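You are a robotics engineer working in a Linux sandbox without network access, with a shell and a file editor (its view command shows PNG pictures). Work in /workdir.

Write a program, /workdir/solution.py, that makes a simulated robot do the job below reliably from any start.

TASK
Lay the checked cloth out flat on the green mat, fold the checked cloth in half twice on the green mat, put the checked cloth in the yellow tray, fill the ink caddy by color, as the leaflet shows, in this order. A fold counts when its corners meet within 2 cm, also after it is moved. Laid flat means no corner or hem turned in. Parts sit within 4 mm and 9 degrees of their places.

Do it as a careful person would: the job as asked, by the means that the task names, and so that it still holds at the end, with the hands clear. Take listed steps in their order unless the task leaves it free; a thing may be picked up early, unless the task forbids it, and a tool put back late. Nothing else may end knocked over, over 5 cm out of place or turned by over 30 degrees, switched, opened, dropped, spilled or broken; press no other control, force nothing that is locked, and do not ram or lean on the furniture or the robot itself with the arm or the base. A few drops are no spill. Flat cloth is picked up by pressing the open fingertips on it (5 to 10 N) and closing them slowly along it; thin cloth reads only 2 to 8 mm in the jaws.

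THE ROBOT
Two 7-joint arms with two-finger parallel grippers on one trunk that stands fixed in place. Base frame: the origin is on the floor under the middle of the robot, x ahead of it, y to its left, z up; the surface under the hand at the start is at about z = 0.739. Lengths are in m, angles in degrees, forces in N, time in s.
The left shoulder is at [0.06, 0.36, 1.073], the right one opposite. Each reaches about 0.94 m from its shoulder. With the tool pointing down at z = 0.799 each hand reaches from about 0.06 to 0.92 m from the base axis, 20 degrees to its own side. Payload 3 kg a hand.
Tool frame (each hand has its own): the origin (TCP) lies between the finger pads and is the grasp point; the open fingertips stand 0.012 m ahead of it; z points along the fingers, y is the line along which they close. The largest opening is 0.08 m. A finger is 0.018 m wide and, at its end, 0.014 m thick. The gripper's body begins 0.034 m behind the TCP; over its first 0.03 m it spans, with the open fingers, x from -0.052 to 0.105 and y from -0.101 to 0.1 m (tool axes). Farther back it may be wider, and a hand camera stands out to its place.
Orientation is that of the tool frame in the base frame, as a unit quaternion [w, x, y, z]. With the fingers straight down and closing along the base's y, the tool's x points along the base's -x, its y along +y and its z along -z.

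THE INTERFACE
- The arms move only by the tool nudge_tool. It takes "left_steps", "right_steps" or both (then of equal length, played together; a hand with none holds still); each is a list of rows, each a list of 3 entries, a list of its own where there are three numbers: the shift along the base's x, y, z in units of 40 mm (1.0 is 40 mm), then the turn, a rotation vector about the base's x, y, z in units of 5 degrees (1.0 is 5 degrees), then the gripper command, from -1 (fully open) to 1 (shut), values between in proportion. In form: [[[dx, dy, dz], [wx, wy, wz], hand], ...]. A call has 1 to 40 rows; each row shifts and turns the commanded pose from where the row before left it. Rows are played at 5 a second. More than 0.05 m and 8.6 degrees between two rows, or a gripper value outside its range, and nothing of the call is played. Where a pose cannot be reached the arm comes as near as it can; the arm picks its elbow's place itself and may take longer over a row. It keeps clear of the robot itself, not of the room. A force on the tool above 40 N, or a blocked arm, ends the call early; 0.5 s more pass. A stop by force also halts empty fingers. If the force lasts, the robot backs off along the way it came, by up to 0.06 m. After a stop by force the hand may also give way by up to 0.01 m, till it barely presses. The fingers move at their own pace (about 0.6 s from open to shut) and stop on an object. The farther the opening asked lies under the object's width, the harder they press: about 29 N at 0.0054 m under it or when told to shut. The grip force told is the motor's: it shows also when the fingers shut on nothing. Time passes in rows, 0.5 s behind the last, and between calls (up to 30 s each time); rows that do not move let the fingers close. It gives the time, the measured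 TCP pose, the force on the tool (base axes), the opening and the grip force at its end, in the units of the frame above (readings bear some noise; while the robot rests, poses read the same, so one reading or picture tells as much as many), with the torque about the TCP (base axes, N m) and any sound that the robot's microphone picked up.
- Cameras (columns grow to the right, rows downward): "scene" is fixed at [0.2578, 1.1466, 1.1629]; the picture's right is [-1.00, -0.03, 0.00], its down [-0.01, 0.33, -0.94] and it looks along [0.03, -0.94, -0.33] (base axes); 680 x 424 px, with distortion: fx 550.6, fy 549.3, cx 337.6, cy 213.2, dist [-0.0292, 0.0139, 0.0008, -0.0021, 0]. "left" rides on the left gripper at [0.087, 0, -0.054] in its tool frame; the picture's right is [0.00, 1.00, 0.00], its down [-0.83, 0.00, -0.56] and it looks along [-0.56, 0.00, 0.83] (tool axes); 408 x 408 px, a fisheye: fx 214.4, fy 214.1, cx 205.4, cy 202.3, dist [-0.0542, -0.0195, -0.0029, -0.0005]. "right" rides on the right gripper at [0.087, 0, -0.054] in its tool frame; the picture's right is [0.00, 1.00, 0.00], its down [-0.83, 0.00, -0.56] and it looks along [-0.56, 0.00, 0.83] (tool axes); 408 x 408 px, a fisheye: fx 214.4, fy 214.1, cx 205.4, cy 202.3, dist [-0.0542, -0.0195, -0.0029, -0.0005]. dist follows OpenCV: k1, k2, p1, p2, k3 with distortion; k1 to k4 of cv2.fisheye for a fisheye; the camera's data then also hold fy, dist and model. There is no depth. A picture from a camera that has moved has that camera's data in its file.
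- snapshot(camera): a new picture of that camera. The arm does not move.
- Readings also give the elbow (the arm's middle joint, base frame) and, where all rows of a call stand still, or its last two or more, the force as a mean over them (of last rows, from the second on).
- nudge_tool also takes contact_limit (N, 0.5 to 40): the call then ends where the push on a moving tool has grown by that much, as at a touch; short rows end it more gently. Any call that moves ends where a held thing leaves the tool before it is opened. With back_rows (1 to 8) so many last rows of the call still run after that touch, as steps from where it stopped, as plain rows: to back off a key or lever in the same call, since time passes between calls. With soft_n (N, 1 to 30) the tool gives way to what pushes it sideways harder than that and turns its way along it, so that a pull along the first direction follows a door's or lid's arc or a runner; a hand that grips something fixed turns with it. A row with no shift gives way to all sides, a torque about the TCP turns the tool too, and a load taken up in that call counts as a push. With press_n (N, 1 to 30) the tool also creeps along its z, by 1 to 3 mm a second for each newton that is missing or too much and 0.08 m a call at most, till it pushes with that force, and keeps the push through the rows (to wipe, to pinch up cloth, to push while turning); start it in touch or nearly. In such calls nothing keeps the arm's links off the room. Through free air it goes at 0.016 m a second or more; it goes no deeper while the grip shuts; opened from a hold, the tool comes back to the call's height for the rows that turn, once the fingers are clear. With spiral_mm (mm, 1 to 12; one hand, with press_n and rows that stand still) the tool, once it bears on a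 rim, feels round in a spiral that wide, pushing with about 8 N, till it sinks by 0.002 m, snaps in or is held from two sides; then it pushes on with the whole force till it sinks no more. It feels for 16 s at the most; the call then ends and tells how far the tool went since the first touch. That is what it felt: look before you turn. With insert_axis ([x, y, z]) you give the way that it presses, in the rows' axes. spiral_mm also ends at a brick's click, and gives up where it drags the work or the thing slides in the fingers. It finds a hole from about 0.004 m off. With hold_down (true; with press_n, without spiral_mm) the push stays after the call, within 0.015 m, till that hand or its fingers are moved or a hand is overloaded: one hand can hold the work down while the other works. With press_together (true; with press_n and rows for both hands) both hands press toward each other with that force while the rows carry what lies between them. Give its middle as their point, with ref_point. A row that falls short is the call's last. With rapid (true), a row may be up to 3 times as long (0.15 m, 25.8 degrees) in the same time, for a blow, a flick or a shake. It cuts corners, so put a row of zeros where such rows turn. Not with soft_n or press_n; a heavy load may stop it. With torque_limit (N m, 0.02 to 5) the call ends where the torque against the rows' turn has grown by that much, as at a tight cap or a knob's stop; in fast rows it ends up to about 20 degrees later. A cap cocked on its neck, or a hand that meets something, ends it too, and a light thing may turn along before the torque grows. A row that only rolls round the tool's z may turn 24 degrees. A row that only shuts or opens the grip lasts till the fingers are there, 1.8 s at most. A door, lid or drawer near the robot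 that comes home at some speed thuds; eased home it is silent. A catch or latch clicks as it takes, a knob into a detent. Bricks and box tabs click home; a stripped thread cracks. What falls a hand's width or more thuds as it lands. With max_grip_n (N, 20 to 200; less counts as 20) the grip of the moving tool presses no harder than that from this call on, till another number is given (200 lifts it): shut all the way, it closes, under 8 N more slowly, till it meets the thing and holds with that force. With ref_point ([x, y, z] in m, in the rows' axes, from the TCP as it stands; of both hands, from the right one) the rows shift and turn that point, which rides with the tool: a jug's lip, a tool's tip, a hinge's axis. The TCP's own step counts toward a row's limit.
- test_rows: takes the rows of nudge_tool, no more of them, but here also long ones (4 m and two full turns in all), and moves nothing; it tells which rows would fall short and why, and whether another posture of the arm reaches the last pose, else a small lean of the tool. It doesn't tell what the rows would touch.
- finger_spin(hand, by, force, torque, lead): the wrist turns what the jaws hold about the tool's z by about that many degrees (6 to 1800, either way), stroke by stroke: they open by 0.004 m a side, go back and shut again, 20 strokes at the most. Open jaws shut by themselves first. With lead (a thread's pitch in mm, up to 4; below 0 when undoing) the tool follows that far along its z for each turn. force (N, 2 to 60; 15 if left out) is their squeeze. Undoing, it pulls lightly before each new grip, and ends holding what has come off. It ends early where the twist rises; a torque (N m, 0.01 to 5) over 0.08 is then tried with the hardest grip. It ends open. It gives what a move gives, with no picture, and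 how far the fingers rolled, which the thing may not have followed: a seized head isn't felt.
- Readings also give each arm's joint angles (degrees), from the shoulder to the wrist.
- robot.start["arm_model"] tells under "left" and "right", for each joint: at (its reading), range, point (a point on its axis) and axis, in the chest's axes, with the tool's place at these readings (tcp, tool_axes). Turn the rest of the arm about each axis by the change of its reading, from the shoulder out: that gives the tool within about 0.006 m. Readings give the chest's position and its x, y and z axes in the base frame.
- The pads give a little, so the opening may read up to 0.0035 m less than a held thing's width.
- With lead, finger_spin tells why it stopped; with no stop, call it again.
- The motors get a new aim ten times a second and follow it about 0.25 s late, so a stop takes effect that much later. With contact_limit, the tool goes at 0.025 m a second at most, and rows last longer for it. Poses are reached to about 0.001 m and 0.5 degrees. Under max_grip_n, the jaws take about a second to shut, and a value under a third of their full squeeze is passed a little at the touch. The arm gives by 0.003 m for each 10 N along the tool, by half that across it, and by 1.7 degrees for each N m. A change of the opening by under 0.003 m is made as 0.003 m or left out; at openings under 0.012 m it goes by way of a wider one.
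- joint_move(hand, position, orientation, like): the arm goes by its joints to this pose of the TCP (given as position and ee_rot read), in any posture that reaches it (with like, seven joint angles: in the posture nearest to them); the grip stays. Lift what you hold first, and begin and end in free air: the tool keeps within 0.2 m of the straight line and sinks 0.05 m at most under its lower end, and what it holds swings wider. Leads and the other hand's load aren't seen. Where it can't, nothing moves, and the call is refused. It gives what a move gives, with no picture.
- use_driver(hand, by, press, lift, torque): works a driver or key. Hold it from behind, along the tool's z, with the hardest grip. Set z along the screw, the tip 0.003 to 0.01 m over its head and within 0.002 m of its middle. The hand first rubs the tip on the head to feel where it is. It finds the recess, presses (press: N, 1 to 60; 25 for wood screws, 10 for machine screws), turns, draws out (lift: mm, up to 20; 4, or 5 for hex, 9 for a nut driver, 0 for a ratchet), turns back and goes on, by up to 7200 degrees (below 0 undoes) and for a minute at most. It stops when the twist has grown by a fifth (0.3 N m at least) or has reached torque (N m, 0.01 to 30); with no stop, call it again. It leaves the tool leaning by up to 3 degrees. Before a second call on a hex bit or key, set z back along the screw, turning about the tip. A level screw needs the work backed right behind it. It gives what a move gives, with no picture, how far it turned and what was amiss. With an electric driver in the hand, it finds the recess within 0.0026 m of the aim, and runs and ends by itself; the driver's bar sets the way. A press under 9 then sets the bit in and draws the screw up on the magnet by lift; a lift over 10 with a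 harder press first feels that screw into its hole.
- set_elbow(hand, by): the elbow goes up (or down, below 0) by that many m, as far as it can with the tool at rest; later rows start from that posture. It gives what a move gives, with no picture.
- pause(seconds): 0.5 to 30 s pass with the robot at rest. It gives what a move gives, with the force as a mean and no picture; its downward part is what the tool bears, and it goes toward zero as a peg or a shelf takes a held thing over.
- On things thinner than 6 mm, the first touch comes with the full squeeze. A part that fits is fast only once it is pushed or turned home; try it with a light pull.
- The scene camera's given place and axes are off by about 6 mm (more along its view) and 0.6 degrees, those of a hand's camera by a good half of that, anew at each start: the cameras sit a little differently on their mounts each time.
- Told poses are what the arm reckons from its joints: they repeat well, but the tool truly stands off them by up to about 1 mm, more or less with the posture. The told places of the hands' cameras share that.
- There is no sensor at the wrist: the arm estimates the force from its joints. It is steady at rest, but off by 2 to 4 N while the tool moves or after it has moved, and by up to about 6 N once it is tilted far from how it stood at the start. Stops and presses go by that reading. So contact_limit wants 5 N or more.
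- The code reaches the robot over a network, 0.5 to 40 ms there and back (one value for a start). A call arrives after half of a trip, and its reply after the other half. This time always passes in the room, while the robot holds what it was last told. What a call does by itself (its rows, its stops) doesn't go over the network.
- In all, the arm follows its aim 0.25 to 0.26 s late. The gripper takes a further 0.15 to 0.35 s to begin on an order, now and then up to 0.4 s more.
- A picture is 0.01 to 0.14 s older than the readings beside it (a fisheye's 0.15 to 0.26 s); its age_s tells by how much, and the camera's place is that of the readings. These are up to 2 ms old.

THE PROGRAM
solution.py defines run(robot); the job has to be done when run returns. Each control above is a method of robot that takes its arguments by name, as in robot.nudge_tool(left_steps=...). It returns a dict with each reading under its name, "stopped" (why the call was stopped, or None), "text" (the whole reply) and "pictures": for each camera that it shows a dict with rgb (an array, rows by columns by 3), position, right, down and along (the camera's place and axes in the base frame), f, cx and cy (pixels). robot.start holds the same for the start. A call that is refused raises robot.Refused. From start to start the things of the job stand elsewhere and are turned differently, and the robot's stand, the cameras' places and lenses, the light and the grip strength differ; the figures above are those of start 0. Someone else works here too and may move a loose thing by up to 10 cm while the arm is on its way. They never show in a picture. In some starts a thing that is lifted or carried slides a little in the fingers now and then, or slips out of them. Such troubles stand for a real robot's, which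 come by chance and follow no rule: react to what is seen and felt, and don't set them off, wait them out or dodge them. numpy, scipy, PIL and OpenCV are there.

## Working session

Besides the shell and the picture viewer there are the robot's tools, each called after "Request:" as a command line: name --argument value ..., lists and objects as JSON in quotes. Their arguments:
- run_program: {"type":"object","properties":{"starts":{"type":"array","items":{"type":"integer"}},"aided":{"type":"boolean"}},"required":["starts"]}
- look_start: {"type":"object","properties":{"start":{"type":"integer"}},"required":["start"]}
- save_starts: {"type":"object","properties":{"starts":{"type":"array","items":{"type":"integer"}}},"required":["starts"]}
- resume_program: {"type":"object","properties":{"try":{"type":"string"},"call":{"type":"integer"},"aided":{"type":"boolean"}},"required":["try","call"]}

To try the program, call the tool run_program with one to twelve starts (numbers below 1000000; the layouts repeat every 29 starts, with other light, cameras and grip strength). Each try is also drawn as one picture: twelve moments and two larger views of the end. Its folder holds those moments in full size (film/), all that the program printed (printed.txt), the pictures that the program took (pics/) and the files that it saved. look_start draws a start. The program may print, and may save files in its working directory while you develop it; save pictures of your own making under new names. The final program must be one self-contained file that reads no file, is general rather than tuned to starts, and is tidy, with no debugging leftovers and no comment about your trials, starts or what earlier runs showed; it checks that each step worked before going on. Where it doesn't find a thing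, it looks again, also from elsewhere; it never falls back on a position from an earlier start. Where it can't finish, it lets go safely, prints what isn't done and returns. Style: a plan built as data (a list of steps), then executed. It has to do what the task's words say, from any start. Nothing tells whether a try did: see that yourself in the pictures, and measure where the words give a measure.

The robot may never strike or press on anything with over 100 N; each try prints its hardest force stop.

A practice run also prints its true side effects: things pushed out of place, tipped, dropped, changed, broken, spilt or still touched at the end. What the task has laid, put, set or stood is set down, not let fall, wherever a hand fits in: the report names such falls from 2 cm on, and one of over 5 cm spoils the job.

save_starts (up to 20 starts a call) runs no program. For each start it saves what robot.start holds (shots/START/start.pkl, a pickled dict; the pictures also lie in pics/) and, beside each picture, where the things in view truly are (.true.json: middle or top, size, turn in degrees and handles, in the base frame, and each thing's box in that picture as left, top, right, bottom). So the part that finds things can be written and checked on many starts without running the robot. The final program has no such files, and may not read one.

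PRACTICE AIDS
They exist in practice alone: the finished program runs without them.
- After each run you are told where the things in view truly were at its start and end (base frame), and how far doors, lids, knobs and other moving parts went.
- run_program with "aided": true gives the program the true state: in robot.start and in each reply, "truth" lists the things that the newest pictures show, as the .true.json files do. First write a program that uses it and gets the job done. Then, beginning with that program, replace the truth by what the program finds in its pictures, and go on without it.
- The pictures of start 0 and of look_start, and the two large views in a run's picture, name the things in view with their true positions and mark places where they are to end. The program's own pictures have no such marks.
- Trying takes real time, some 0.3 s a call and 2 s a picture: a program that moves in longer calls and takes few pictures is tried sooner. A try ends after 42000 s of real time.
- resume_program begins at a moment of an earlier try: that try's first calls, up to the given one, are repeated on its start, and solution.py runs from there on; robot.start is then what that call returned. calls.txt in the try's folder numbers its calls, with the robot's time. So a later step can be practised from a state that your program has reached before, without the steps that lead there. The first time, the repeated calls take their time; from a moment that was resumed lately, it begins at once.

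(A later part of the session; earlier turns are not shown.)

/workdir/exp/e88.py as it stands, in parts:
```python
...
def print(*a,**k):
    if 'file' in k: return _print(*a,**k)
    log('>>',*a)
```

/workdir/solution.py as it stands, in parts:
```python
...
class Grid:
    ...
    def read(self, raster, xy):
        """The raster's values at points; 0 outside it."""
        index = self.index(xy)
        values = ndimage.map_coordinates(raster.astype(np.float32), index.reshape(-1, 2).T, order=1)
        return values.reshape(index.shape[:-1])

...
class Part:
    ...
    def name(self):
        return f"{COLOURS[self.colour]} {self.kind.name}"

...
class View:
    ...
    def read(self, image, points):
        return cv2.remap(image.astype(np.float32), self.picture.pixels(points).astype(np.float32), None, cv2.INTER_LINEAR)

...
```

```bash
cd /workdir && cat src/80_caddy.py src/90_plan.py
```

```text
# ---------------------------------------------------------------- filling the caddy

def hand_clearance(pose, opening, points, floor):
    """How far the fingers and the gripper's body stay from the points, and the body from the floor."""
    x, y, z = pose.r.inv().apply(points - pose.p).T
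    low, high = BODY_CORNERS.min(0), BODY_CORNERS.max(0)
    thickness = np.clip(FINGER_THICKNESS + 0.33 * (FINGERTIP - z), FINGER_THICKNESS, 0.027)
    fingers = np.maximum.reduce([np.abs(x) - 0.0105, np.abs(y) - opening / 2 - thickness, 5 * (z - FINGERTIP)])
    body = np.maximum.reduce([low[0] - x, x - high[0], np.abs(y) - high[1], z - high[2]])
    return min(fingers.min(), body.min(), pose.p[2] + pose.r.apply(BODY_CORNERS)[:, 2].min() - floor)


class Caddy:
    """Knows where the caddy and its parts are."""
    EXPECTED = ((0.1, -0.33), (0.02, -0.22), (0.02, -0.45), (0.1, 0.0), (-0.1, -0.33), (0.1, -0.55))
    SEARCH_ROUNDS = (((-0.07, 0.0), (-0.19, 0.075), (-0.19, -0.075)),
                     ((-0.2, -0.2), (-0.05, -0.17), (0.06, -0.08), (0.06, 0.08), (-0.05, 0.17), (-0.2, 0.2)),
                     ((-0.2, 0.33), (-0.03, 0.31), (0.06, 0.24), (-0.25, 0.0), (0.06, -0.24), (-0.03, -0.31), (-0.2, -0.33)))

    def __init__(self, table):
        self.table, self.arms = table, table.arms
        self.parts = [Part(kind, colour) for kind in KINDS for colour in range(len(COLOURS))]
        self.seated = []
        self.hand = self.rect = self.palette = None

    @property
    def top(self):
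        return self.table.z + CADDY_HEIGHT

    def loose(self):
        return [part for part in self.parts if part not in self.seated]

    def missing(self):
        return [part for part in self.parts if part.pose is None]

    def others(self, part=None):
        return [other for other in self.parts if other is not part and other.pose]

    def seat_of(self, part):
        return Pose(at(self.rect.world(part.pocket), self.top - POCKET_DEPTH + part.kind.height / 2), turn(UP, self.rect.yaw))

    def bears(self, part):
        """Whether the part may rest on the caddy, and so may sit askew."""
        return self.rect.inset(part.pose.p) > -0.008

    def floor_at(self, xy):
        if any(part.kind.half_width(self.rect.local(xy) - part.pocket) < part.kind.width / 2 for part in self.loose()):
            return self.top - POCKET_DEPTH
        if self.rect.inset(xy) > 0:
            return self.top
        return self.table.mat_z if self.table.mat.inset(xy) > 0 else self.table.z

    def obstacles(self, part):
        """Points on the other parts, on the caddy and on a slope behind it and the part, where the leaflet stands."""
        slope = Grid(Rect(np.array([0.1, 0.2]), np.array([0.2, 0.7]), 0.0), 0.015).xy.reshape(-1, 2)
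        foot = max(self.rect.local(part.surface())[:, 0].max(), 0.1)
        return np.concatenate([at(Grid(self.rect, 0.006).xy.reshape(-1, 2), self.top),
                               at(self.rect.world(slope + [foot, 0.0]), self.table.z + LEAFLET_SLOPE * slope[:, 0]),
                               *(other.surface() for other in self.others(part))])

    def view(self, picture=None):
        return View(picture or self.arms.picture(self.hand), self.palette).expect_bare(self.table, self.rect)

    def look_at(self, local, height=0.2):
        return self.view(self.table.look_at(self.hand, self.rect.world(local), height, self.table.mat.yaw))

    def nearest(self, views, part, xy):
        """The views that show the spot best, without the other parts."""
        near = sorted(views, key=lambda view: np.linalg.norm(view.picture.eye[:2] - xy[:2]))[:3]
        return [view.without(self.others(part)) for view in near]

    def follow(self, view):
        """Corrects the caddy's place by a view; tells whether the caddy is still about where it was."""
        rect, share = view.without(self.others()).fit_caddy(self.rect, self.top)
        if share < 0.15 or view.likeness(rect, self.top) < 0.48:
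            return False
        self.rect = rect
        for part in self.seated:
            part.pose = self.seat_of(part)
        return True

    def find(self):
        table = self.table
        spots = ([self.rect.centre] if self.rect else []) + list(table.mat.world(self.EXPECTED))
        for spot in spots:
            hand = self.hand or table.nearer_hand(spot)
            picture = table.look_at(hand, spot, 0.22, table.mat.yaw)
            found = rough_caddy(table, picture)
            if found:
                self.hand, self.rect = hand, found[0]
                self.palette = found[1] if self.palette is None else self.palette
                if self.follow(View(picture, self.palette)):
                    return
        raise Trouble("the caddy is not to be seen")

    def fit_camera(self):
        """Turns the hand over the caddy, and corrects the camera's mount so that all its views agree."""
        arms, hand = self.arms, self.hand
        pictures, corners = [], []
        for swing, ahead, height in ((-55, 0.0, 0.1), (0, 0.09, 0.15), (0, 0.02, 0.1), (55, 0.0, 0.1), (120, 0.0, 0.11)):
            yaw = self.rect.yaw - swing * SIDE[hand]
            pose = Pose(at(self.rect.centre + ahead * heading(yaw), self.table.z + height), facing(yaw))
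            view = View(self.table.look_from(hand, pose), self.palette)
            z, rect, share = max(((z, *view.fit_caddy(self.rect, z)) for z in self.top + np.arange(-3, 4) * 0.0015),
                                 key=lambda fit: fit[2])
            if share > 0.3:
                pictures.append(view.picture)
                corners.append(view.picture.pixels(at(rect.world(self.rect.local(self.rect.corners()) * 0.6), z)))

        def misses(v):
            rect = Rect(self.rect.centre + v[:2] / 100, CADDY_SIZE * 0.6, self.rect.yaw + 3 * v[2])
            for picture in pictures:
                picture.remount(v[3:] * MOUNT_SPREAD)
            return np.r_[np.ravel([picture.pixels(at(rect.corners(), self.top)) for picture in pictures]) - np.ravel(corners), 0.8 * v]

        if len(pictures) >= 4:
            arms.mount[hand] = least_squares(misses, np.zeros(9), loss="soft_l1").x[3:] * MOUNT_SPREAD

    def candidates(self, views, colour, farthest):
        """The spots where a part of this colour shows, up to that far behind the mat's middle."""
        spots = []
        for xy in np.concatenate([view.without(self.others()).blots(colour, self.table.z + 0.025) for view in views]):
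            if self.table.mat.local(xy)[0] < farthest and all(np.linalg.norm(xy - spot) > 0.015 for spot in spots):
                spots.append(xy)
        return spots

    def matches(self, views, part, xy, fallen):
        """The poses near xy in which the part can rest and which the views do not gainsay. Only the caddy props it aslant."""
        near = self.nearest(views, part, xy)
        propped = self.rect.inset(xy) > -0.03
        turns = part.kind.standing() + (part.kind.fallen(propped) if fallen else [])
        for floor in {self.floor_at(xy + shift) for shift in 0.012 * np.r_[[[0, 0]], np.eye(2), -np.eye(2)]}:
            match = best_match(near, part, turns, xy, floor, 0.025 if fallen else 0.018, COARSE)
            if match.score > 0.33:
                match = refined(near, part, match, floor, COARSE)
                if propped or not 8 < replace(part, pose=match.pose).tilt < 83:
                    yield match

    def identify(self, views, newest, fallen, last_resort=False):
        """Gives each part whose place is unknown the pose that the views bear out best, where the newest show its colour.

        As a last resort less evidence will do, and the pockets count in which the part's colour would not show.
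        """
        least_paint, least_outline = (-0.1, 0.38) if last_resort else (0.15, 0.55 if fallen else 0.48)
        offers = []
        for part in self.missing():
            spots = self.candidates(newest, part.colour, 0.33 if last_resort else 0.22)
            spots += [self.rect.world(other.pocket) for other in self.loose() if last_resort and other.colour == part.colour]
            offers += [(part, match) for xy in spots for match in self.matches(views, part, xy, fallen)]
        for part, match in sorted(offers, key=lambda offer: -offer[1].outline - (0.15 if last_resort else 1) * offer[1].paint):
            taken = any(np.linalg.norm((other.pose.p - match.pose.p)[:2]) < 0.021 for other in self.others())
            if part.pose is None and not taken and match.paint > least_paint and match.outline > least_outline:
                part.pose = match.pose

    def revisit(self):
        """Looks where the loose parts were last, and forgets those that do not stand there. Gives the views."""
        spots = []
        for part in self.loose():
            if part.pose and all(np.linalg.norm(self.rect.local(part.pose.p) - spot) > 0.07 for spot in spots):
                spots += list(self.rect.local(part.pose.p) + [[0.02, 0.045], [0.02, -0.045]])
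        views = [self.look_at(local) for local in spots]
        for part in self.loose():
            if part.pose and not (part.upright and self.confirm_loose(part, views, 0.55)):
                part.pose = None
        return views

    def find_parts(self):
        """Finds all parts that are not in their pockets: where they were last, then farther and farther about the caddy."""
        views = []
        for spots in (None, *self.SEARCH_ROUNDS):
            newest = [self.look_at(local) for local in spots] if spots else self.revisit()
            views += newest
            for fallen in (False, True) if newest else ():
                self.identify(views, newest, fallen)
            if not self.missing():
                return
        self.seen_in_pockets(self.missing())
        views.append(self.look_at((0.1, 0.0), 0.28))
        self.identify(views, views, fallen=True, last_resort=True)

    def confirm_loose(self, part, views, least_score):
        """Corrects the part's place by the views; tells whether it is still there."""
        views, floor = self.nearest(views, part, part.pose.p), part.pose.p[2] - part.kind.rest_height(part.pose.r)
        match = best_match(views, part, [part.pose.r], part.pose.p[:2], floor, 0.005, COARSE)
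        match = refined(views, part, match, floor, FINE)
        if max(match.score, match.outline) < least_score:
            return False
        part.pose = match.pose
        return True

    def confirm_seated(self, part, views):
        seat = self.seat_of(part)
        if part.kind.square:
            return max(view.ring_contrast(seat.raised(part.kind.height / 2).p) for view in views) > 0.08
        match = best_match(self.nearest(views, part, seat.p), part, [seat.r], seat.p[:2], self.top - POCKET_DEPTH, 0.0045, FINE)
        return match.outline + 0.15 * match.paint > 0.32

    def note_seated(self, part):
        """Counts the part as seated; tells whether a look from where the hand is bears that out."""
        self.seated.append(part)
        part.pose = self.seat_of(part)
        view = self.view()
        return self.follow(view) and self.confirm_seated(part, [view])

    def seen_in_pockets(self, parts):
        """Finds the caddy anew, and gives those of the parts that are seen in their pockets."""
        self.find()
        views = [self.look_at((-0.07, aside), 0.18) for aside in (0.035, -0.035) if parts]
        seen = [part for part in parts if self.confirm_seated(part, views)]
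        for part in seen:
            part.pose = self.seat_of(part)
        return seen

    def is_filled(self):
        self.seated = self.seen_in_pockets(self.seated)
        return not self.loose()

    def take_stock(self):
        if not self.is_filled():
            self.find_parts()


@dataclass
class Transfer:
    """A way to move a part.

    The hand takes it in the pose pick, where it is that wide, with the fingers opened wider by the slack.
    It puts it down with the orientation r, at the spot of the mat or else in its pocket.
    """
    part: Part
    pick: Pose
    width: float
    slack: float
    strain: float
    r: Rotation = None
    spot: np.ndarray = None


def easiest(transfers):
    """The transfer with the least strain among those that can be had, or None."""
    return min((one for one in transfers if one and one.strain < np.inf), key=lambda one: one.strain, default=None)


class Filler:
    """The step of the job that puts the parts into the caddy."""
    LEANS = (0, 7, -7, 14, -14, 21, -22, -30, -40, -50)
    HOVER = 0.1
    ROOM = 0.19

    def __init__(self, table):
        self.table, self.arms, self.caddy = table, table.arms, Caddy(table)
        self.transfer = None
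        self.blocked = []

    @property
    def hand(self):
        return self.caddy.hand

    def over(self, pose):
        return pose.raised(max(self.table.z + self.HOVER - pose.p[2], 0.055))

    def strain(self, pose, opening, obstacles):
        """How awkward a pose is for the hand; infinite where it cannot be had."""
        clearance = hand_clearance(pose, opening, obstacles, self.table.z)
        if clearance < 0.0015 or self.arms.reserve(self.hand, pose, self.over(pose)) < 0.008:
            return np.inf
        failures = sum(np.all(np.less(pose.gap(pick), (0.015, 25))) for pick in self.blocked)
        slant = np.hypot(*pose.r.apply(UP)[:2])
        return (2 * max(1 - clearance / 0.012, 0) + 3 * slant + 10 * max(slant - 0.4, 0) + 5 * failures
                + (wrap(pose.yaw - self.caddy.rect.yaw) / 150) ** 2)

    def grips(self, part):
        """Where the fingers can close on the part: the hand's yaw, the level along the part's axis and the width there."""
        kind = part.kind
        if kind.square:
            sides = [axis for axis in part.pose.r.as_matrix().T[:2] if abs(axis[2]) < 0.2]
            return [(angle_of(axis) + flip, 0.0, kind.width) for axis in sides for flip in (90, 270)]
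        yaws = self.caddy.rect.yaw + np.arange(0, 360, 15) if part.upright else angle_of(part.axis) + np.array([0, 180])
        end_to_end = [(yaw + 90, 0.0, kind.height) for yaw in yaws if abs(part.tilt - 90) < 15]
        return [(yaw, kind.grip, kind.waist) for yaw in yaws] + end_to_end

    def askew_grips(self, part):
        """Grips along any yaw, as wide as the part is there. The closing fingers turn it more or less into line."""
        spread = (part.surface() - part.pose.p)[:, :2]
        return [(yaw, 0.0, 2 * np.abs(spread @ heading(yaw + 90)).max()) for yaw in self.caddy.rect.yaw + np.arange(0, 360, 15)]

    def picks(self, part, grips):
        """The ways to take the part, as deep and with the fingers as wide as its surroundings allow."""
        kind, obstacles, poses, options = part.kind, self.caddy.obstacles(part), [], []
        floor = part.pose.p[2] - kind.rest_height(part.pose.r)
        for (yaw, level, width), lean in product(grips, self.LEANS):
            spot, r = part.pose.p + part.axis * level, facing(yaw, lean)
            if kind.square and part.upright:
                poses.append((on_tips(spot, spot[2] + kind.grip - FINGERTIP, r), width))
            else:
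                poses.append((Pose(at(spot, max(spot[2], on_tips(spot, floor + 0.002, r).p[2])), r), width))
        for rank, (higher, slack) in enumerate(product([0.0] if kind.square else (0.0, 0.004, 0.008), (0.014, 0.008))):
            for pose, width in poses:
                strain = self.strain(pose.raised(higher), width + slack, obstacles) + rank + 2 * (width > kind.width)
                options.append(Transfer(part, pose.raised(higher), width, slack, strain))
            if min(option.strain for option in options) < rank + 4:
                break
        return [option for option in options if option.strain < np.inf]

    def holding_pose(self, part, pick, r, xy, floor):
        """The hand's pose, turned to r, when the part taken at pick rests on the floor at xy."""
        swing = r * pick.r.inv()
        return Pose(at(xy, floor + part.kind.rest_height(swing * part.pose.r)) + swing.apply(pick.p - part.pose.p), r)

    def into_pocket(self, part):
        """The easiest transfer of the part straight into its pocket, or None."""
        caddy, obstacles, options = self.caddy, self.caddy.obstacles(part), []
        for taken in self.picks(part, self.grips(part)) if part.upright else ():
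            for swing in (0, 90, -90, 180) if part.kind.square else (0, 20, -20, 45, -45):
                r = turn(UP, caddy.rect.yaw + swing - taken.pick.yaw) * taken.pick.r
                place = self.holding_pose(part, taken.pick, r, caddy.rect.world(part.pocket), caddy.top - POCKET_DEPTH)
                options.append(replace(taken, r=r, strain=taken.strain + self.strain(place, taken.width + 0.006, obstacles)))
        return easiest(options)

    def free_spot(self, part):
        """A spot of the mat with room about it, near the part and at an easy distance for the arm."""
        mat = self.table.mat
        spots = Grid(Rect(mat.centre, mat.size - [0.17, 0.1], mat.yaw), 0.02).xy.reshape(-1, 2)
        room = np.minimum(cKDTree(self.caddy.obstacles(part)[:, :2]).query(spots)[0], self.ROOM)
        return spots[np.argmin(np.abs(np.linalg.norm(spots - self.arms.shoulder[self.hand][:2], axis=1) - 0.52)
                               + 0.3 * np.linalg.norm(spots - part.pose.p[:2], axis=1) - 3 * room)]

    def onto_mat(self, part):
        """The easiest transfer to the mat that changes anything, or None. A fallen part is raised there, or laid ready for that."""
        obstacles, spot, options = self.caddy.obstacles(part), self.free_spot(part), []
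        bearing, there = self.arms.bearing(self.hand, spot), np.linalg.norm(spot - part.pose.p[:2]) < 0.03
        picks, leans = self.picks(part, self.grips(part)), range(-56, 31, 4)
        if part.upright or not picks:
            picks, leans = [easiest(picks or self.picks(part, self.askew_grips(part)))], [None]
        for taken, swing, lean in product(filter(None, picks), (0, 60, -60, 90, -90, 120, 180), leans):
            yaw = bearing - swing * SIDE[self.hand]
            r = turn(UP, yaw - taken.pick.yaw) * taken.pick.r if lean is None else facing(yaw, lean)
            if there and (part.upright or taken.pick.gap(Pose(taken.pick.p, r))[1] < 30):
                continue
            axis = (r * taken.pick.r.inv()).apply(part.axis)
            tilt = np.degrees(np.arccos(np.clip(axis[2], -1, 1)))
            amiss = tilt if tilt < part.kind.steady_tilt else 200 + abs(tilt - 90) + 60 * axis[:2] @ heading(bearing)
            place = self.holding_pose(part, taken.pick, r, spot, self.table.mat_z)
            strain = taken.strain + amiss / 2 + self.strain(place, taken.width + 0.025, obstacles)
            options.append(replace(taken, r=r, spot=spot, strain=strain))
        return easiest(options)

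    def next_transfer(self):
        """The next move: fallen parts are stood up, then the kinds go in in the leaflet's order, past what is in the way."""
        caddy = self.caddy
        loose = [part for part in caddy.loose() if part.pose]
        if not loose:
            raise Trouble(f"the {caddy.missing()[0].name} is not to be seen")
        due = [part for part in loose if part.kind is loose[0].kind]
        fallen = [part for part in loose if caddy.bears(part) or not part.upright]
        wanted = (fallen or due)[0]
        distance = {part: np.linalg.norm(part.pose.p - wanted.pose.p) for part in caddy.others(wanted) if fallen or part in loose}
        in_the_way = sorted((part for part in distance if distance[part] < self.ROOM), key=distance.get)
        ways = [(self.onto_mat, fallen)] if fallen else [(self.into_pocket, due), (self.onto_mat, due)]
        for way, parts in ways + [(self.onto_mat, [part]) for part in in_the_way]:
            transfer = easiest(map(way, parts))
            if transfer:
                return transfer
        raise Trouble(f"the fingers find no way to the {wanted.name}")

    def holds(self, transfer):
        return transfer.part.kind.waist - 0.0065 < self.arms.opening(self.hand) < transfer.width + 0.0065

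    def is_empty_handed(self):
        return self.arms.opening(self.hand) < 0.002

    def check_hold(self, transfer):
        if not self.holds(transfer):
            raise Trouble(f"the {transfer.part.name} is not in the fingers as it should be")

    def take(self, transfer):
        """Takes the part after a close look, and makes the transfer's pick the pose that it was taken in."""
        arms, hand, part = self.arms, self.hand, transfer.part
        self.table.make_room(hand, part.pose.p)
        self.table.travel({hand: self.over(transfer.pick)}, transfer.width + transfer.slack, self.HOVER)
        seen = part.pose
        if not self.caddy.confirm_loose(part, [self.caddy.view()], 0.42):
            raise Trouble(f"the {part.name} is no longer where it was")
        swing = turn(UP, (part.pose.r * seen.r.inv()).as_rotvec(degrees=True)[2])
        pick = transfer.pick.turned(swing, seen.p).shifted(at(part.pose.p - seen.p, 0))
        arms.move({hand: self.over(pick).raised(-0.01)}, 0.05, within=0.0015)
        if arms.touch_down(hand, pick, 7.0, 0.025) and arms.pose(hand).gap(pick)[0] > (0.002 if part.kind.square else 0.006):
            self.blocked.append(pick)
            raise Trouble(f"the fingers met something beside the {part.name}")
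        arms.set_opening([hand], 0.0)
        transfer.pick = arms.pose(hand)
        closing = transfer.pick.r.apply([0, 1, 0])
        part.pose = part.pose.shifted(closing * (closing @ (transfer.pick.p - part.pose.p)))
        self.check_hold(transfer)

    def carry(self, transfer, goal):
        """Takes the held part to the hand's goal, just high enough over what stands on the way, even if it has slid down."""
        arms, hand, part = self.arms, self.hand, transfer.part
        start, obstacles = arms.pose(hand), self.caddy.obstacles(part)
        beside = cKDTree(np.linspace(start.p[:2], goal.p[:2], 40)).query(obstacles[:, :2])[0]
        hanging = transfer.pick.p[2] - part.pose.p[2] + (part.kind.height / 2 if part.upright else part.kind.radius)
        z = max(obstacles[beside < 0.032, 2].max(initial=self.table.mat_z) + hanging + 0.015,
                obstacles[beside < 0.05, 2].max(initial=self.table.mat_z) + FINGERTIP + 0.012, goal.p[2])
        self.table.make_room(hand, goal.p)
        arms.lift([hand], max(z - start.p[2], 0.0))
        if self.is_empty_handed():
            raise Trouble(f"the {part.name} slipped from the fingers")
        self.table.travel({hand: goal}, clearance=z - self.table.z + (0.0 if self.holds(transfer) else 0.02), speed=0.15)

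    def let_go(self, wider):
        arms, hand = self.arms, self.hand
        arms.set_opening([hand], arms.opening(hand) + wider)
        arms.move({hand: self.over(arms.pose(hand))}, 0.1)

    def set_down(self, transfer):
        """Sets the held part on the mat, where it settles on its foot if it is upright enough."""
        part = transfer.part
        spot = self.free_spot(part) if transfer.spot is None else transfer.spot
        place = self.holding_pose(part, transfer.pick, transfer.r, spot, self.table.mat_z)
        self.carry(transfer, place.raised(0.035))
        if not self.is_empty_handed():
            self.arms.touch_down(self.hand, place.raised(-0.003), 5.0)
            part.pose = part.pose.turned(place.r * transfer.pick.r.inv(), transfer.pick.p).shifted(place.p - transfer.pick.p)
        self.let_go(0.02)

    def insert(self, transfer):
        """Lowers the held part into its pocket, feeling for it if need be; tells whether it went in."""
        arms, hand, caddy, part = self.arms, self.hand, self.caddy, transfer.part
        yaw = caddy.rect.yaw

        def place():
            r = turn(UP, caddy.rect.yaw - yaw) * transfer.r
            return self.holding_pose(part, transfer.pick, r, caddy.rect.world(part.pocket), caddy.top - POCKET_DEPTH)

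        def sunk():
            return arms.pose(hand).p[2] < place().p[2] + 0.0025

        self.carry(transfer, place().raised(POCKET_DEPTH + 0.035))
        if not caddy.follow(caddy.view()):
            caddy.find()
            self.carry(transfer, place().raised(POCKET_DEPTH + 0.035))
        self.check_hold(transfer)
        arms.move({hand: place().raised(POCKET_DEPTH + 0.018)}, 0.05, within=0.001)
        arms.touch_down(hand, place().raised(-0.001), 6.0)
        if not sunk():
            self.check_hold(transfer)
            arms.play({hand: [(arms.pose(hand), 0.0)] * 3}, press_n=8, spiral_mm=6, insert_axis=[0, 0, -1])
        self.check_hold(transfer)
        return sunk()

    def move(self, transfer):
        """Does a transfer; tells whether the part went into its pocket."""
        self.transfer = transfer
        self.caddy.seated = [part for part in self.caddy.seated if part is not transfer.part]
        self.take(transfer)
        if transfer.spot is not None or not self.insert(transfer):
            self.set_down(transfer)
            return False
        self.let_go(0.007)
        return True

    def release(self):
        """Sets down on the mat the part that the fingers still hold, if any, and opens them."""
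        if self.hand is None or self.arms.asked_opening[self.hand]:
            return
        lifted = self.arms.pose(self.hand).gap(self.transfer.pick)[0] > 0.005
        if lifted and not self.is_empty_handed():
            self.set_down(self.transfer)
        else:
            self.let_go(0.02)

    def fill(self):
        caddy = self.caddy
        self.release()
        if caddy.rect is None:
            caddy.find()
            caddy.fit_camera()
        caddy.take_stock()
        for _ in range(2 * len(caddy.parts)):
            if not caddy.loose():
                return
            transfer = self.next_transfer()
            if not (self.move(transfer) and caddy.note_seated(transfer.part)):
                caddy.take_stock()


# ---------------------------------------------------------------- the plan

@dataclass
class Step:
    """A step of the job: what it is to bring about, how it is done and checked, and how the hands let go if it fails."""
    goal: str
    act: Callable
    holds: Callable
    attempts: int
    let_go: Callable = lambda: None
    spoils_last: bool = False


def make_plan(robot):
    table = Table(Arms(robot))
    cloth, filler = Cloth(table), Filler(table)
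    release = cloth.fingers.release
    return [
        Step("find the mat and the table's edge", table.survey, lambda: table.edge is not None, 3),
        Step("lay the cloth out flat on the mat", cloth.lay_flat, cloth.is_flat, 4, release),
        Step("fold the cloth in half", cloth.fold_once, cloth.is_halved, 5, release, spoils_last=True),
        Step("fold the cloth in half again", cloth.fold_again, cloth.is_quartered, 4, release, spoils_last=True),
        Step("put the cloth in the tray", cloth.stow, cloth.is_stowed, 3, release, spoils_last=True),
        Step("fill the ink caddy by colour", filler.fill, filler.caddy.is_filled, 14, filler.release),
        Step("take the hands clear", table.withdraw, table.hands_clear, 2),
    ]


def execute(plan, troubles):
    """Does the steps in order; after a failure it goes on from the last result that still holds. Gives the steps left."""
    def attempt(action):
        try:
            return action()
        except troubles as trouble:
            print(f"Trouble: {trouble}")

    done = 0
    while done < len(plan) and plan[done].attempts:
        step = plan[done]
        step.attempts -= 1
        attempt(step.act)
        attempt(step.let_go)
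        if attempt(step.holds):
            print(f"Done: {step.goal}")
            done += 1
        else:
            while plan[done].spoils_last and not attempt(plan[done - 1].holds):
                done -= 1
    return plan[done:]


def run(robot):
    *job, retreat = make_plan(robot)
    troubles = (Trouble, robot.Refused)
    for step in execute(job, troubles) + execute([retreat], troubles):
        print(f"Not done: {step.goal}")
```

```bash
cd /workdir && cat > tools/unused.py <<'EOF'
import ast, re, collections
src=open('solution.py').read(); tree=ast.parse(src)
loads=collections.Counter()
for n in ast.walk(tree):
    if isinstance(n,ast.Name) and isinstance(n.ctx,ast.Load): loads[n.id]+=1
    if isinstance(n,ast.Attribute) and isinstance(n.ctx,ast.Load): loads[n.attr]+=1
for n in ast.walk(tree):
    if isinstance(n,(ast.FunctionDef,ast.ClassDef)) and not loads[n.name] and not n.name.startswith('__'): print('def',n.name,n.lineno)
    if isinstance(n,ast.Name) and isinstance(n.ctx,ast.Store) and not loads[n.id] and n.id!='_': print('name',n.id,n.lineno)
    if isinstance(n,ast.Attribute) and isinstance(n.ctx,ast.Store) and not loads[n.attr]: print('attr',n.attr,n.lineno)
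    if isinstance(n,(ast.Import,ast.ImportFrom)):
        for a in n.names:
            if not loads[a.asname or a.name]: print('import',a.name)
for f in ast.walk(tree):
    if isinstance(f,ast.FunctionDef):
        l={n.id for n in ast.walk(f) if isinstance(n,ast.Name) and isinstance(n.ctx,ast.Load)}
        s={n.id for n in ast.walk(f) if isinstance(n,ast.Name) and isinstance(n.ctx,ast.Store)}|{a.arg for a in f.args.args}
        u=s-l-{'_','self'}
        if u: print('local',f.name,u)
print('longest lines',sorted(((len(l),i+1) for i,l in enumerate(src.splitlines())),reverse=True)[:12])
print([ (i+1,l) for i,l in enumerate(src.splitlines()) if re.search(r'truth|open\(|pickle|imwrite|TODO|debug|trial|layout|\bstart \d',l)])
EOF
python3 tools/unused.py; tail -25 runs/173_start225/printed.txt | cut -c1-200
```

```text
def run 2166
local blots {'count'}
longest lines [(135, 1742), (135, 989), (134, 1295), (132, 1957), (130, 1985), (130, 903), (129, 942), (129, 582), (128, 1913), (128, 1823), (128, 1274), (128, 1179)]
[]
Trouble: the blue refill is not in the fingers as it should be
Trouble: the blue dauber is not in the fingers as it should be
Trouble: the yellow dauber is no longer where it was
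Trouble: the yellow dauber slipped from the fingers
Trouble: the blue cube is not in the fingers as it should be
```

View /workdir/runs/173_start225/film.png

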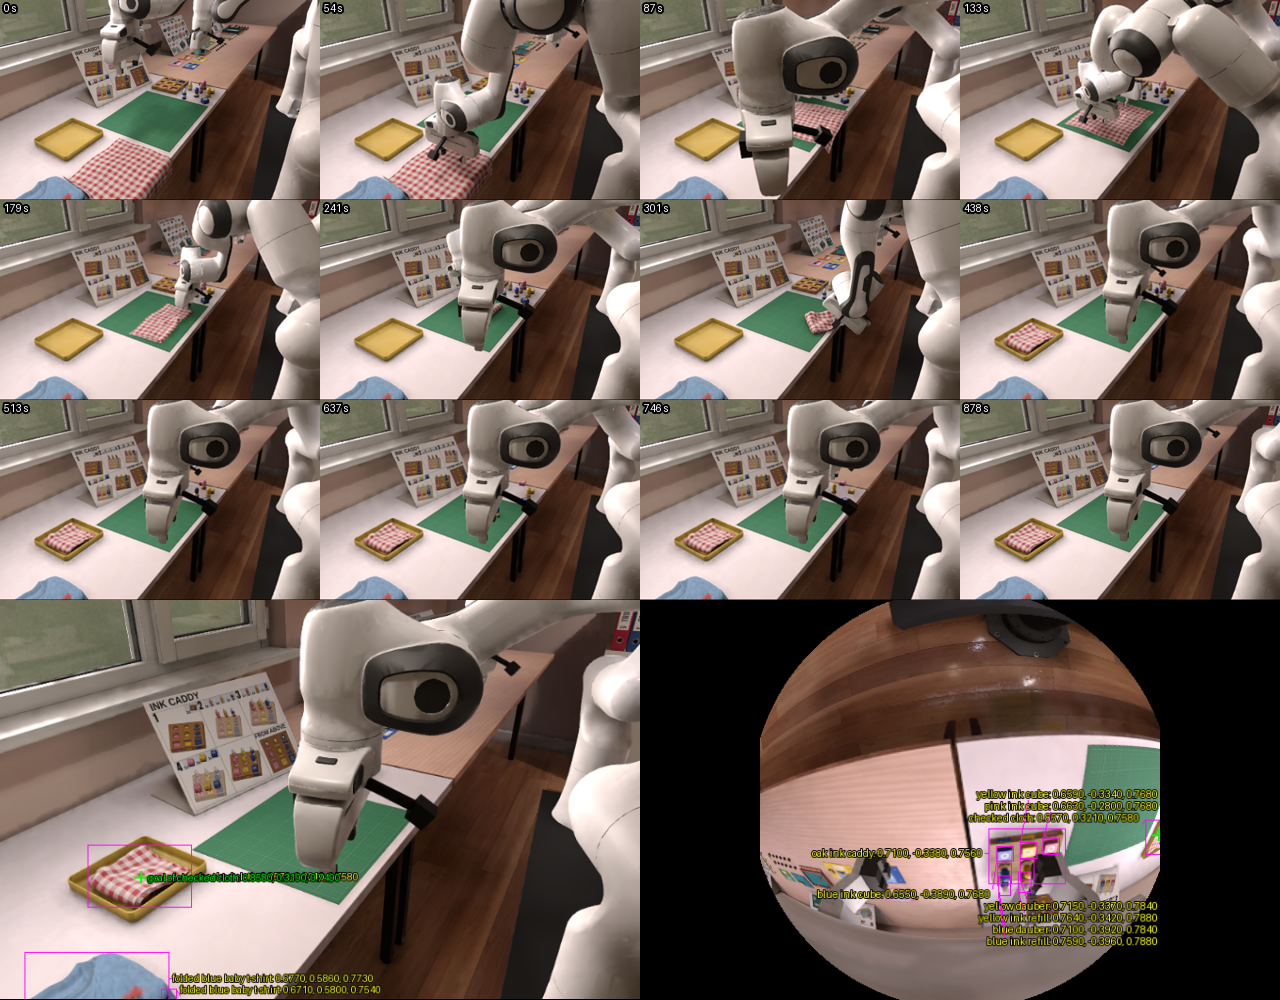

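```bash
cd /workdir && ls; grep -l -i -E "laundry|shirt|snag" exp/*.py | xargs wc -l; ls -d runs/*_start6 runs/*_start27 runs/*_start35 runs/*_start56 2>/dev/null
```

```text
__pycache__
exp
pics
runs
shots
solution.py
src
src_bak_0400
src_bak_0904
src_bak_1050
src_bak_1110
src_bak_1130
src_bak_1200
src_bak_1240
src_bak_1340
src_bak_1430
src_bak_1510
src_bak_1710
src_bak_2250
src_exp_step
start0
tools
v
   4 exp/e35.py
  26 exp/e82.py
  30 total
runs/037_start27
runs/038_start27
runs/068_start6
runs/069_start27
runs/069_start6
runs/070_start27
runs/070_start6
runs/071_start6
runs/072_start27
runs/073_start6
runs/074_start6
runs/110_start27
runs/113_start27
runs/113_start6
runs/153_start27
runs/153_start6
runs/154_start6
runs/155_start6
runs/156_start6
runs/157_start6
runs/174_start27
runs/174_start6
```

View /workdir/runs/174_start6/film.png

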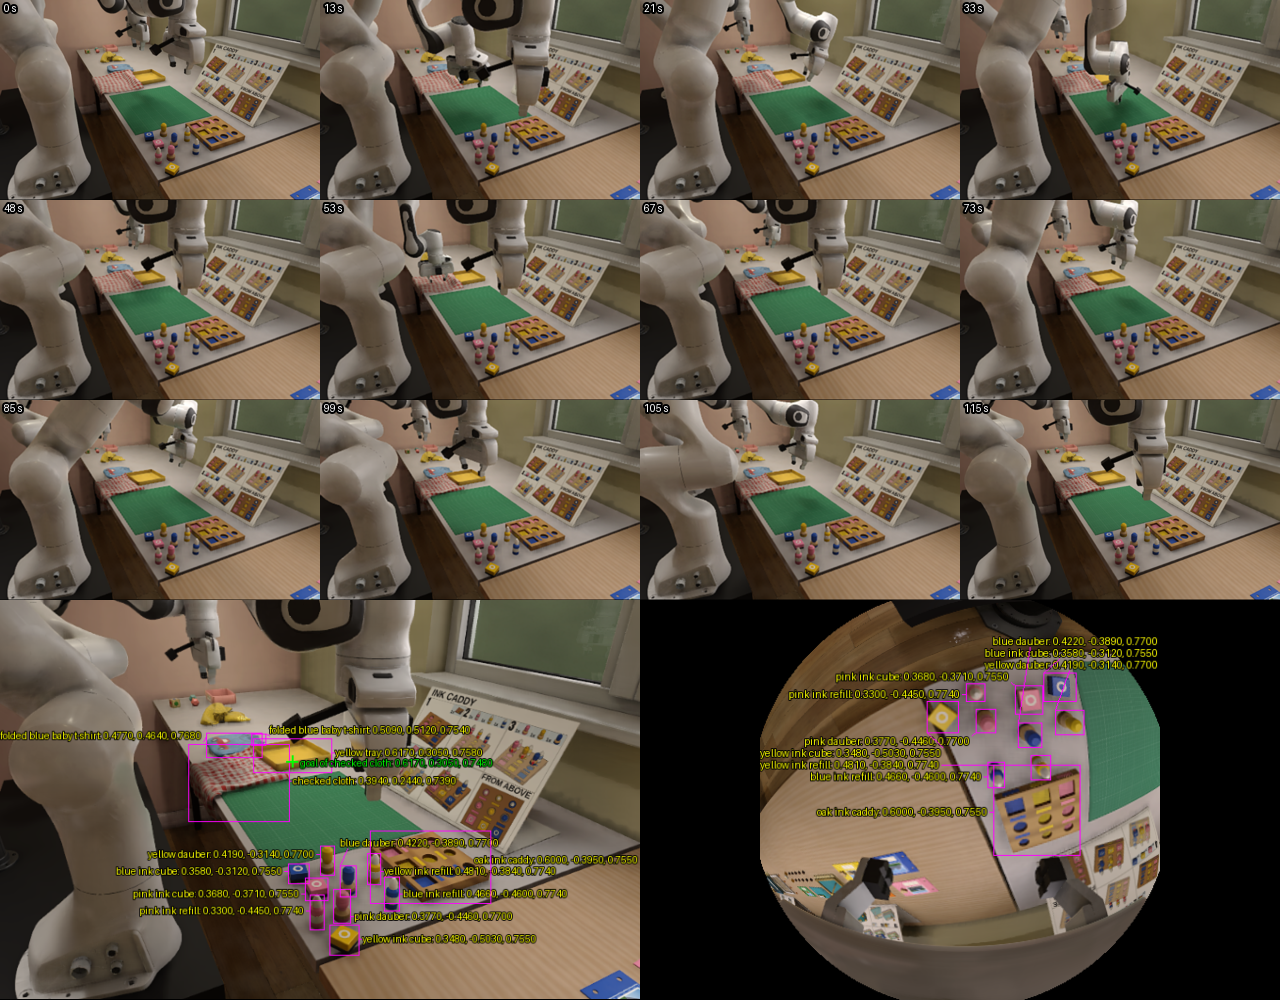

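```bash
cd /workdir && cat exp/e82.py exp/e35.py; ls -lt --time-style=full-iso exp/*.py | awk '{print $6,$7,$9}' | cut -c1-19,30- | sed -n 1,100p | column -c 200; for r in 068_start6 069_start6 070_start6 071_start6 072_start27 073_start6 074_start6 153_start6 154_start6 155_start6 156_start6 157_start6; do echo "== $r $(stat -c %y runs/$r | cut -c1-16)"; head -c 500 runs/$r/printed.txt; done
```

```text
def shirt(a):
    o=a.robot.snapshot(camera='left');C=np.array([x for x in o['truth'] if 'checked' in x['name']][0]['own_corners'])
    S=max([x for x in o['truth'] if 'shirt' in x['name']],key=lambda x:x['centre'][2]);return C,S
def run(robot):
    a=Arms(robot);t=Table(a);t.survey();c=Cloth(t);m=t.mat;f=c.fingers
    F=lambda h:np.round(a.state[h+'_contact_force']).astype(int).tolist()
    CC,S=shirt(a);C=CC[3]
    p=on_tips(C[:2]+[0,0.002],t.z+0.04,facing(-90,10))
    t.travel({'left':p.raised(0.015)},0.016,clearance=0.06)
    spot=CC[2][:2]+[-0.06,0.03];g={'right':on_tips(spot,t.z,t.leaning('right',[spot],90,25))}
    f.hover(g,0.05);f.pinch(g,0.05);a.glide({'right':a.pose('right').shifted([0.0,0,0.03])},0.05)
    a.touch_down('left',p.raised(-0.04));a.play({'left':[(a.pose('left'),0.016)]*12},press_n=24)
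    def rep(tag):
        CC,S=shirt(a);log(tag,F('right'),F('left'),mm(CC[3]),mm(sorted(np.linalg.norm(S['corners']-CC[3],axis=1))),mm([a.opening(h) for h in HANDS]))
    def pull(N):
        for k in range(14):
            if F('right')[1]>=N or a.glide({'right':a.pose('right').shifted([0,-0.008,0])},0.03): break
    pull(12);rep('pull')
    for o in (0.0,0.008,0.0,0.012,0.0):
        a.play({'left':[(a.pose('left'),o)]*6});rep('grip')
    a.glide({'left':a.pose('left').raised(0.012)},0.02)
    pull(33);rep('pull');a.picture('left')
    L=a.pose('left')
    for ax,amp in ((UP,35),([1,0,0],25),([0,1,0],15)):
        a.play({'left':[(L.turned(turn(ax,amp*np.sin(v)),L.tip),0.0) for v in np.linspace(0,2*np.pi,40)]});rep('tw')
    a.state=robot.pause(seconds=20);rep('wait');a.picture('left')
watch(Fingers,'draw');watch(Cloth,'hold_laundry')
def run(robot):
    a=Arms(robot);t=Table(a);t.survey();c=Cloth(t)
    c.lift_over_step(c.look([t.mat.world([-0.02, 0.34])], 0.3));c.look([t.mat.world([-0.02, 0.38])], 0.3)
== 068_start6 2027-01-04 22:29
CRASH Refused('row 1 steps farther than a row can; nothing moved') [('_pl', 1751), ('play', 339), ('call', 68), ('_answer', 54)]
== 069_start6 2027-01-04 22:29
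== 070_start6 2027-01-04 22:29
== 071_start6 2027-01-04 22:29
[np.float64(0.025499999999999967), [-0.8, -0.5, 28.0], (1.2, 27.4), (2.7, 27.5), (5.4, 27.9), (9.6, 28.6), (12.7, 29.0), (14.8, 29.1), (18.6, 29.2), (22.5, 30.1), (28.0, 29.0), (33.2, 28.9)] None 0.0023
== 072_start27 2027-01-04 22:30
[np.float64(0.02529999999999999), [-2.3, -1.1, 25.6], (2.5, 25.6), (5.4, 25.4), (8.0, 26.3), (11.9, 26.8), (14.7, 27.5), (15.7, 27.2), (17.6, 27.3), (21.2, 28.5), (25.5, 29.2), (28.0, 29.6), (32.2, 30.4)] None 0.0023
== 073_start6 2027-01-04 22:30
pull ([0, 17, 0], False)
up ([1, 16, -7], False) ([1, 7, -8], False)
near ([1, 18, 1], False) ([12, 18, 1], False) ([13, 10, 0], False)
far ([-1, 15, -2], False) ([-6, 11, -2], False) ([-8, 7, -1], False) ([2, 2, -1], False)
jerk None [1, 23, -1]
jerk None [3, 23, -1]
jerk None [2, 25, -2]
== 074_start6 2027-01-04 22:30
== 153_start6 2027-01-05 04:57
== 154_start6 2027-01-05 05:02
CRASH Trouble('a hand cannot reach its goal') [('_w', 2290), ('run', 2358), ('travel', 569), ('move', 392)]
== 155_start6 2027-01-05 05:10
== 156_start6 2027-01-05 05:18
== 157_start6 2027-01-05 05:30bash: column: command not found
```

```bash
cd /workdir && ls runs/174_start6/pics runs/174_start27/pics | grep png | column -c 200; cat tools/pp.py
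```

```text
import sys,glob
from PIL import Image,ImageDraw
run=sys.argv[1];size=int(sys.argv[2]);cols=int(sys.argv[3]);ns=sys.argv[4:]
im=Image.new('RGB',(size*cols,size*((len(ns)+cols-1)//cols)))
for k,n in enumerate(ns):
    f=sorted(glob.glob(f'/workdir/runs/{run}/pics/{int(n):03d}_*.png'))[0]
    t=Image.open(f).convert('RGB').crop((30,40,380,390)).resize((size,size),Image.LANCZOS);ImageDraw.Draw(t).text((3,3),f.split('/')[-1],fill='yellow')
    im.paste(t,(k%cols*size,k//cols*size))
im.save('/workdir/v/a.png')bash: column: command not found
```

```bash
cd /workdir && awk 'length>120{print FILENAME":"FNR": "$0}' src/*.py
```

```text
src/30_arms.py:132:             self.between(hand, last, pose, share) for last, pose in zip([start] + way, way) for share in (0.33, 0.67, 1.0)])
src/40_table.py:103:         """The hand that suits work at the spots best, and its orientation at each: along one of the yaws or against it."""
src/40_table.py:156:         """The poses that lead to the goal. Where the straight way leaves the arm's reach, the hand turns at an easy distance."""
src/60_cloth.py:98:         """Takes the pressing fingers from one pose to another, at the height they are at. Tells why they stopped, if they did."""
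src/60_cloth.py:101:         return self.arms.play({hand: [(start.towards(goal, share).raised(self.arms.pose(hand).p[2] - start.p[2]), opening)
src/60_cloth.py:137:                 if not self.drag({hand: (on_tips(now.tip, table.mat_z, now.r), on_tips(goal, table.mat_z, r))}, 0.06, 6, stride):
src/60_cloth.py:182:         """Carries each held end over in an arc to its goal, where it has its tilt, and draws the opening fingers off it."""
src/60_cloth.py:184:         self.carry({hold.hand: [arms.pose(hold.hand).towards(hold.pose(goal, 0.0, z, tilt), share).raised(0.09 * np.sin(np.pi * share))
src/60_cloth.py:185:                                 for share in np.sin(np.linspace(0.1, np.pi / 2, 28)) ** 2] for hold, goal, tilt in lays})
src/60_cloth.py:191:         """Brings the cloth that a hand holds down on the mat: the higher it hangs, the farther from the table's edge."""
src/60_cloth.py:197:             self.arms.move({hand: self.arms.within_reach(hand, Pose(at(spot, table.mat_z + level), pose.r))}, 0.08, within=0.02)
src/66_steps.py:63:         """Pushes the spread cloth's leading hem onto the mat. The hem climbs the mat's edge only if it meets it aslant."""
src/66_steps.py:90:         self.fingers.slide({hand: [on_tips(xy, table.mat_z, turn(UP, skew) * r) for xy, skew, r in zip(spots, skews, rs)]})
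src/66_steps.py:94:         """Draws the spread cloth taut by the two corners at one end, until that hem lies so far from the mat's middle."""
src/66_steps.py:116:         """Combs one side of the crumpled cloth after the other over the table's edge, and draws out the pleats between."""
src/66_steps.py:151:         if self.creased and all(self.arms.distance(hand, lane.world([0.0, 0.12 * SIDE[hand]])) > 0.37 for hand in HANDS):
src/66_steps.py:165:             tilt = max(RELEASE_TILTS, key=lambda tilt: min(self.arms.reserve(hand, hold.pose(goal, 0.06, z, tilt, 0.06)), 0.01))
src/66_steps.py:184:         table.travel({hand: pose(hand, piece, 0, 0.13).shifted([0, 0.06 * SIDE[hand], 0]) for hand in HANDS}, PLEAT_WIDTH)
src/66_steps.py:197:         """The easiest way to take an end at the table's edge: the hold, the lane to take it in and the tilt at its goals.
src/66_steps.py:214:         """Slides the cloth so that a frame on its end stands out over the table's edge; gives that frame as it then is."""
src/66_steps.py:260:         """Turns the packet's loose corners to the table's edge, takes them there and lays the packet trailing into the tray."""
src/66_steps.py:281:         arms.play({hand: [(hold.pose(diagonal, TRAY_WAY[0, 0] - 0.7 * opening, floor + 0.012 + 0.3 * opening, tilt, opening), opening)
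src/70_parts.py:200:         return cv2.remap(image.astype(np.float32), self.picture.pixels(points).astype(np.float32), None, cv2.INTER_LINEAR)
src/70_parts.py:210:         """How much paler than its inside and outside the ring on a cube's lid shows, at the best place near that point."""
src/70_parts.py:213:         inside, ring, outside = (self.read(paleness, at(middles + around * RING_RADIUS * k, top[2])) for k in (0.2, 1, 1.8))
src/70_parts.py:226:         """The caddy's place near the given one, and the share of its lengthwise or crosswise edges, if less, that show."""
src/70_parts.py:252:         self.gains = {paint: view.read(view.gain(colour if paint == OWN else paint), points) for paint in (OWN, WOOD, DARK)}
src/80_caddy.py:20:                      ((-0.2, 0.33), (-0.03, 0.31), (0.06, 0.24), (-0.25, 0.0), (0.06, -0.24), (-0.03, -0.31), (-0.2, -0.33)))
src/80_caddy.py:42:         return Pose(at(self.rect.world(part.pocket), self.top - POCKET_DEPTH + part.kind.height / 2), turn(UP, self.rect.yaw))
src/80_caddy.py:102:         for swing, ahead, height in ((-55, 0.0, 0.1), (0, 0.09, 0.15), (0, 0.02, 0.1), (55, 0.0, 0.1), (120, 0.0, 0.11)):
src/80_caddy.py:116:             return np.r_[np.ravel([picture.pixels(at(rect.corners(), self.top)) for picture in pictures]) - np.ravel(corners), 0.8 * v]
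src/80_caddy.py:130:         """The poses near xy in which the part can rest and which the views do not gainsay. Only the caddy props it aslant."""
src/80_caddy.py:142:         """Gives each part whose place is unknown the pose that the views bear out best, where the newest show its colour.
src/80_caddy.py:150:             spots += [self.rect.world(other.pocket) for other in self.loose() if last_resort and other.colour == part.colour]
src/80_caddy.py:152:         for part, match in sorted(offers, key=lambda offer: -offer[1].outline - (0.15 if last_resort else 1) * offer[1].paint):
src/80_caddy.py:170:         """Finds all parts that are not in their pockets: where they were last, then farther and farther about the caddy."""
src/80_caddy.py:197:         match = best_match(self.nearest(views, part, seat.p), part, [seat.r], seat.p[:2], self.top - POCKET_DEPTH, 0.0045, FINE)
src/80_caddy.py:275:         """Where the fingers can close on the part: the hand's yaw, the level along the part's axis and the width there."""
src/80_caddy.py:287:         return [(yaw, 0.0, 2 * np.abs(spread @ heading(yaw + 90)).max()) for yaw in self.caddy.rect.yaw + np.arange(0, 360, 15)]
src/80_caddy.py:319:                 options.append(replace(taken, r=r, strain=taken.strain + self.strain(place, taken.width + 0.006, obstacles)))
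src/80_caddy.py:331:         """The easiest transfer to the mat that changes anything, or None. A fallen part is raised there, or laid ready for that."""
src/80_caddy.py:351:         """The next move: fallen parts are stood up, then the kinds go in in the leaflet's order, past what is in the way."""
src/80_caddy.py:359:         distance = {part: np.linalg.norm(part.pose.p - wanted.pose.p) for part in caddy.others(wanted) if fallen or part in loose}
src/80_caddy.py:389:         if arms.touch_down(hand, pick, 7.0, 0.025) and arms.pose(hand).gap(pick)[0] > (0.002 if part.kind.square else 0.006):
src/80_caddy.py:399:         """Takes the held part to the hand's goal, just high enough over what stands on the way, even if it has slid down."""
src/80_caddy.py:410:         self.table.travel({hand: goal}, clearance=z - self.table.z + (0.0 if self.holds(transfer) else 0.02), speed=0.15)
src/80_caddy.py:425:             part.pose = part.pose.turned(place.r * transfer.pick.r.inv(), transfer.pick.p).shifted(place.p - transfer.pick.p)
src/90_plan.py:7:     """A step of the job: what it is to bring about, how it is done and checked, and how the hands let go if it fails."""
src/90_plan.py:32:     """Does the steps in order; after a failure it goes on from the last result that still holds. Gives the steps left."""
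```

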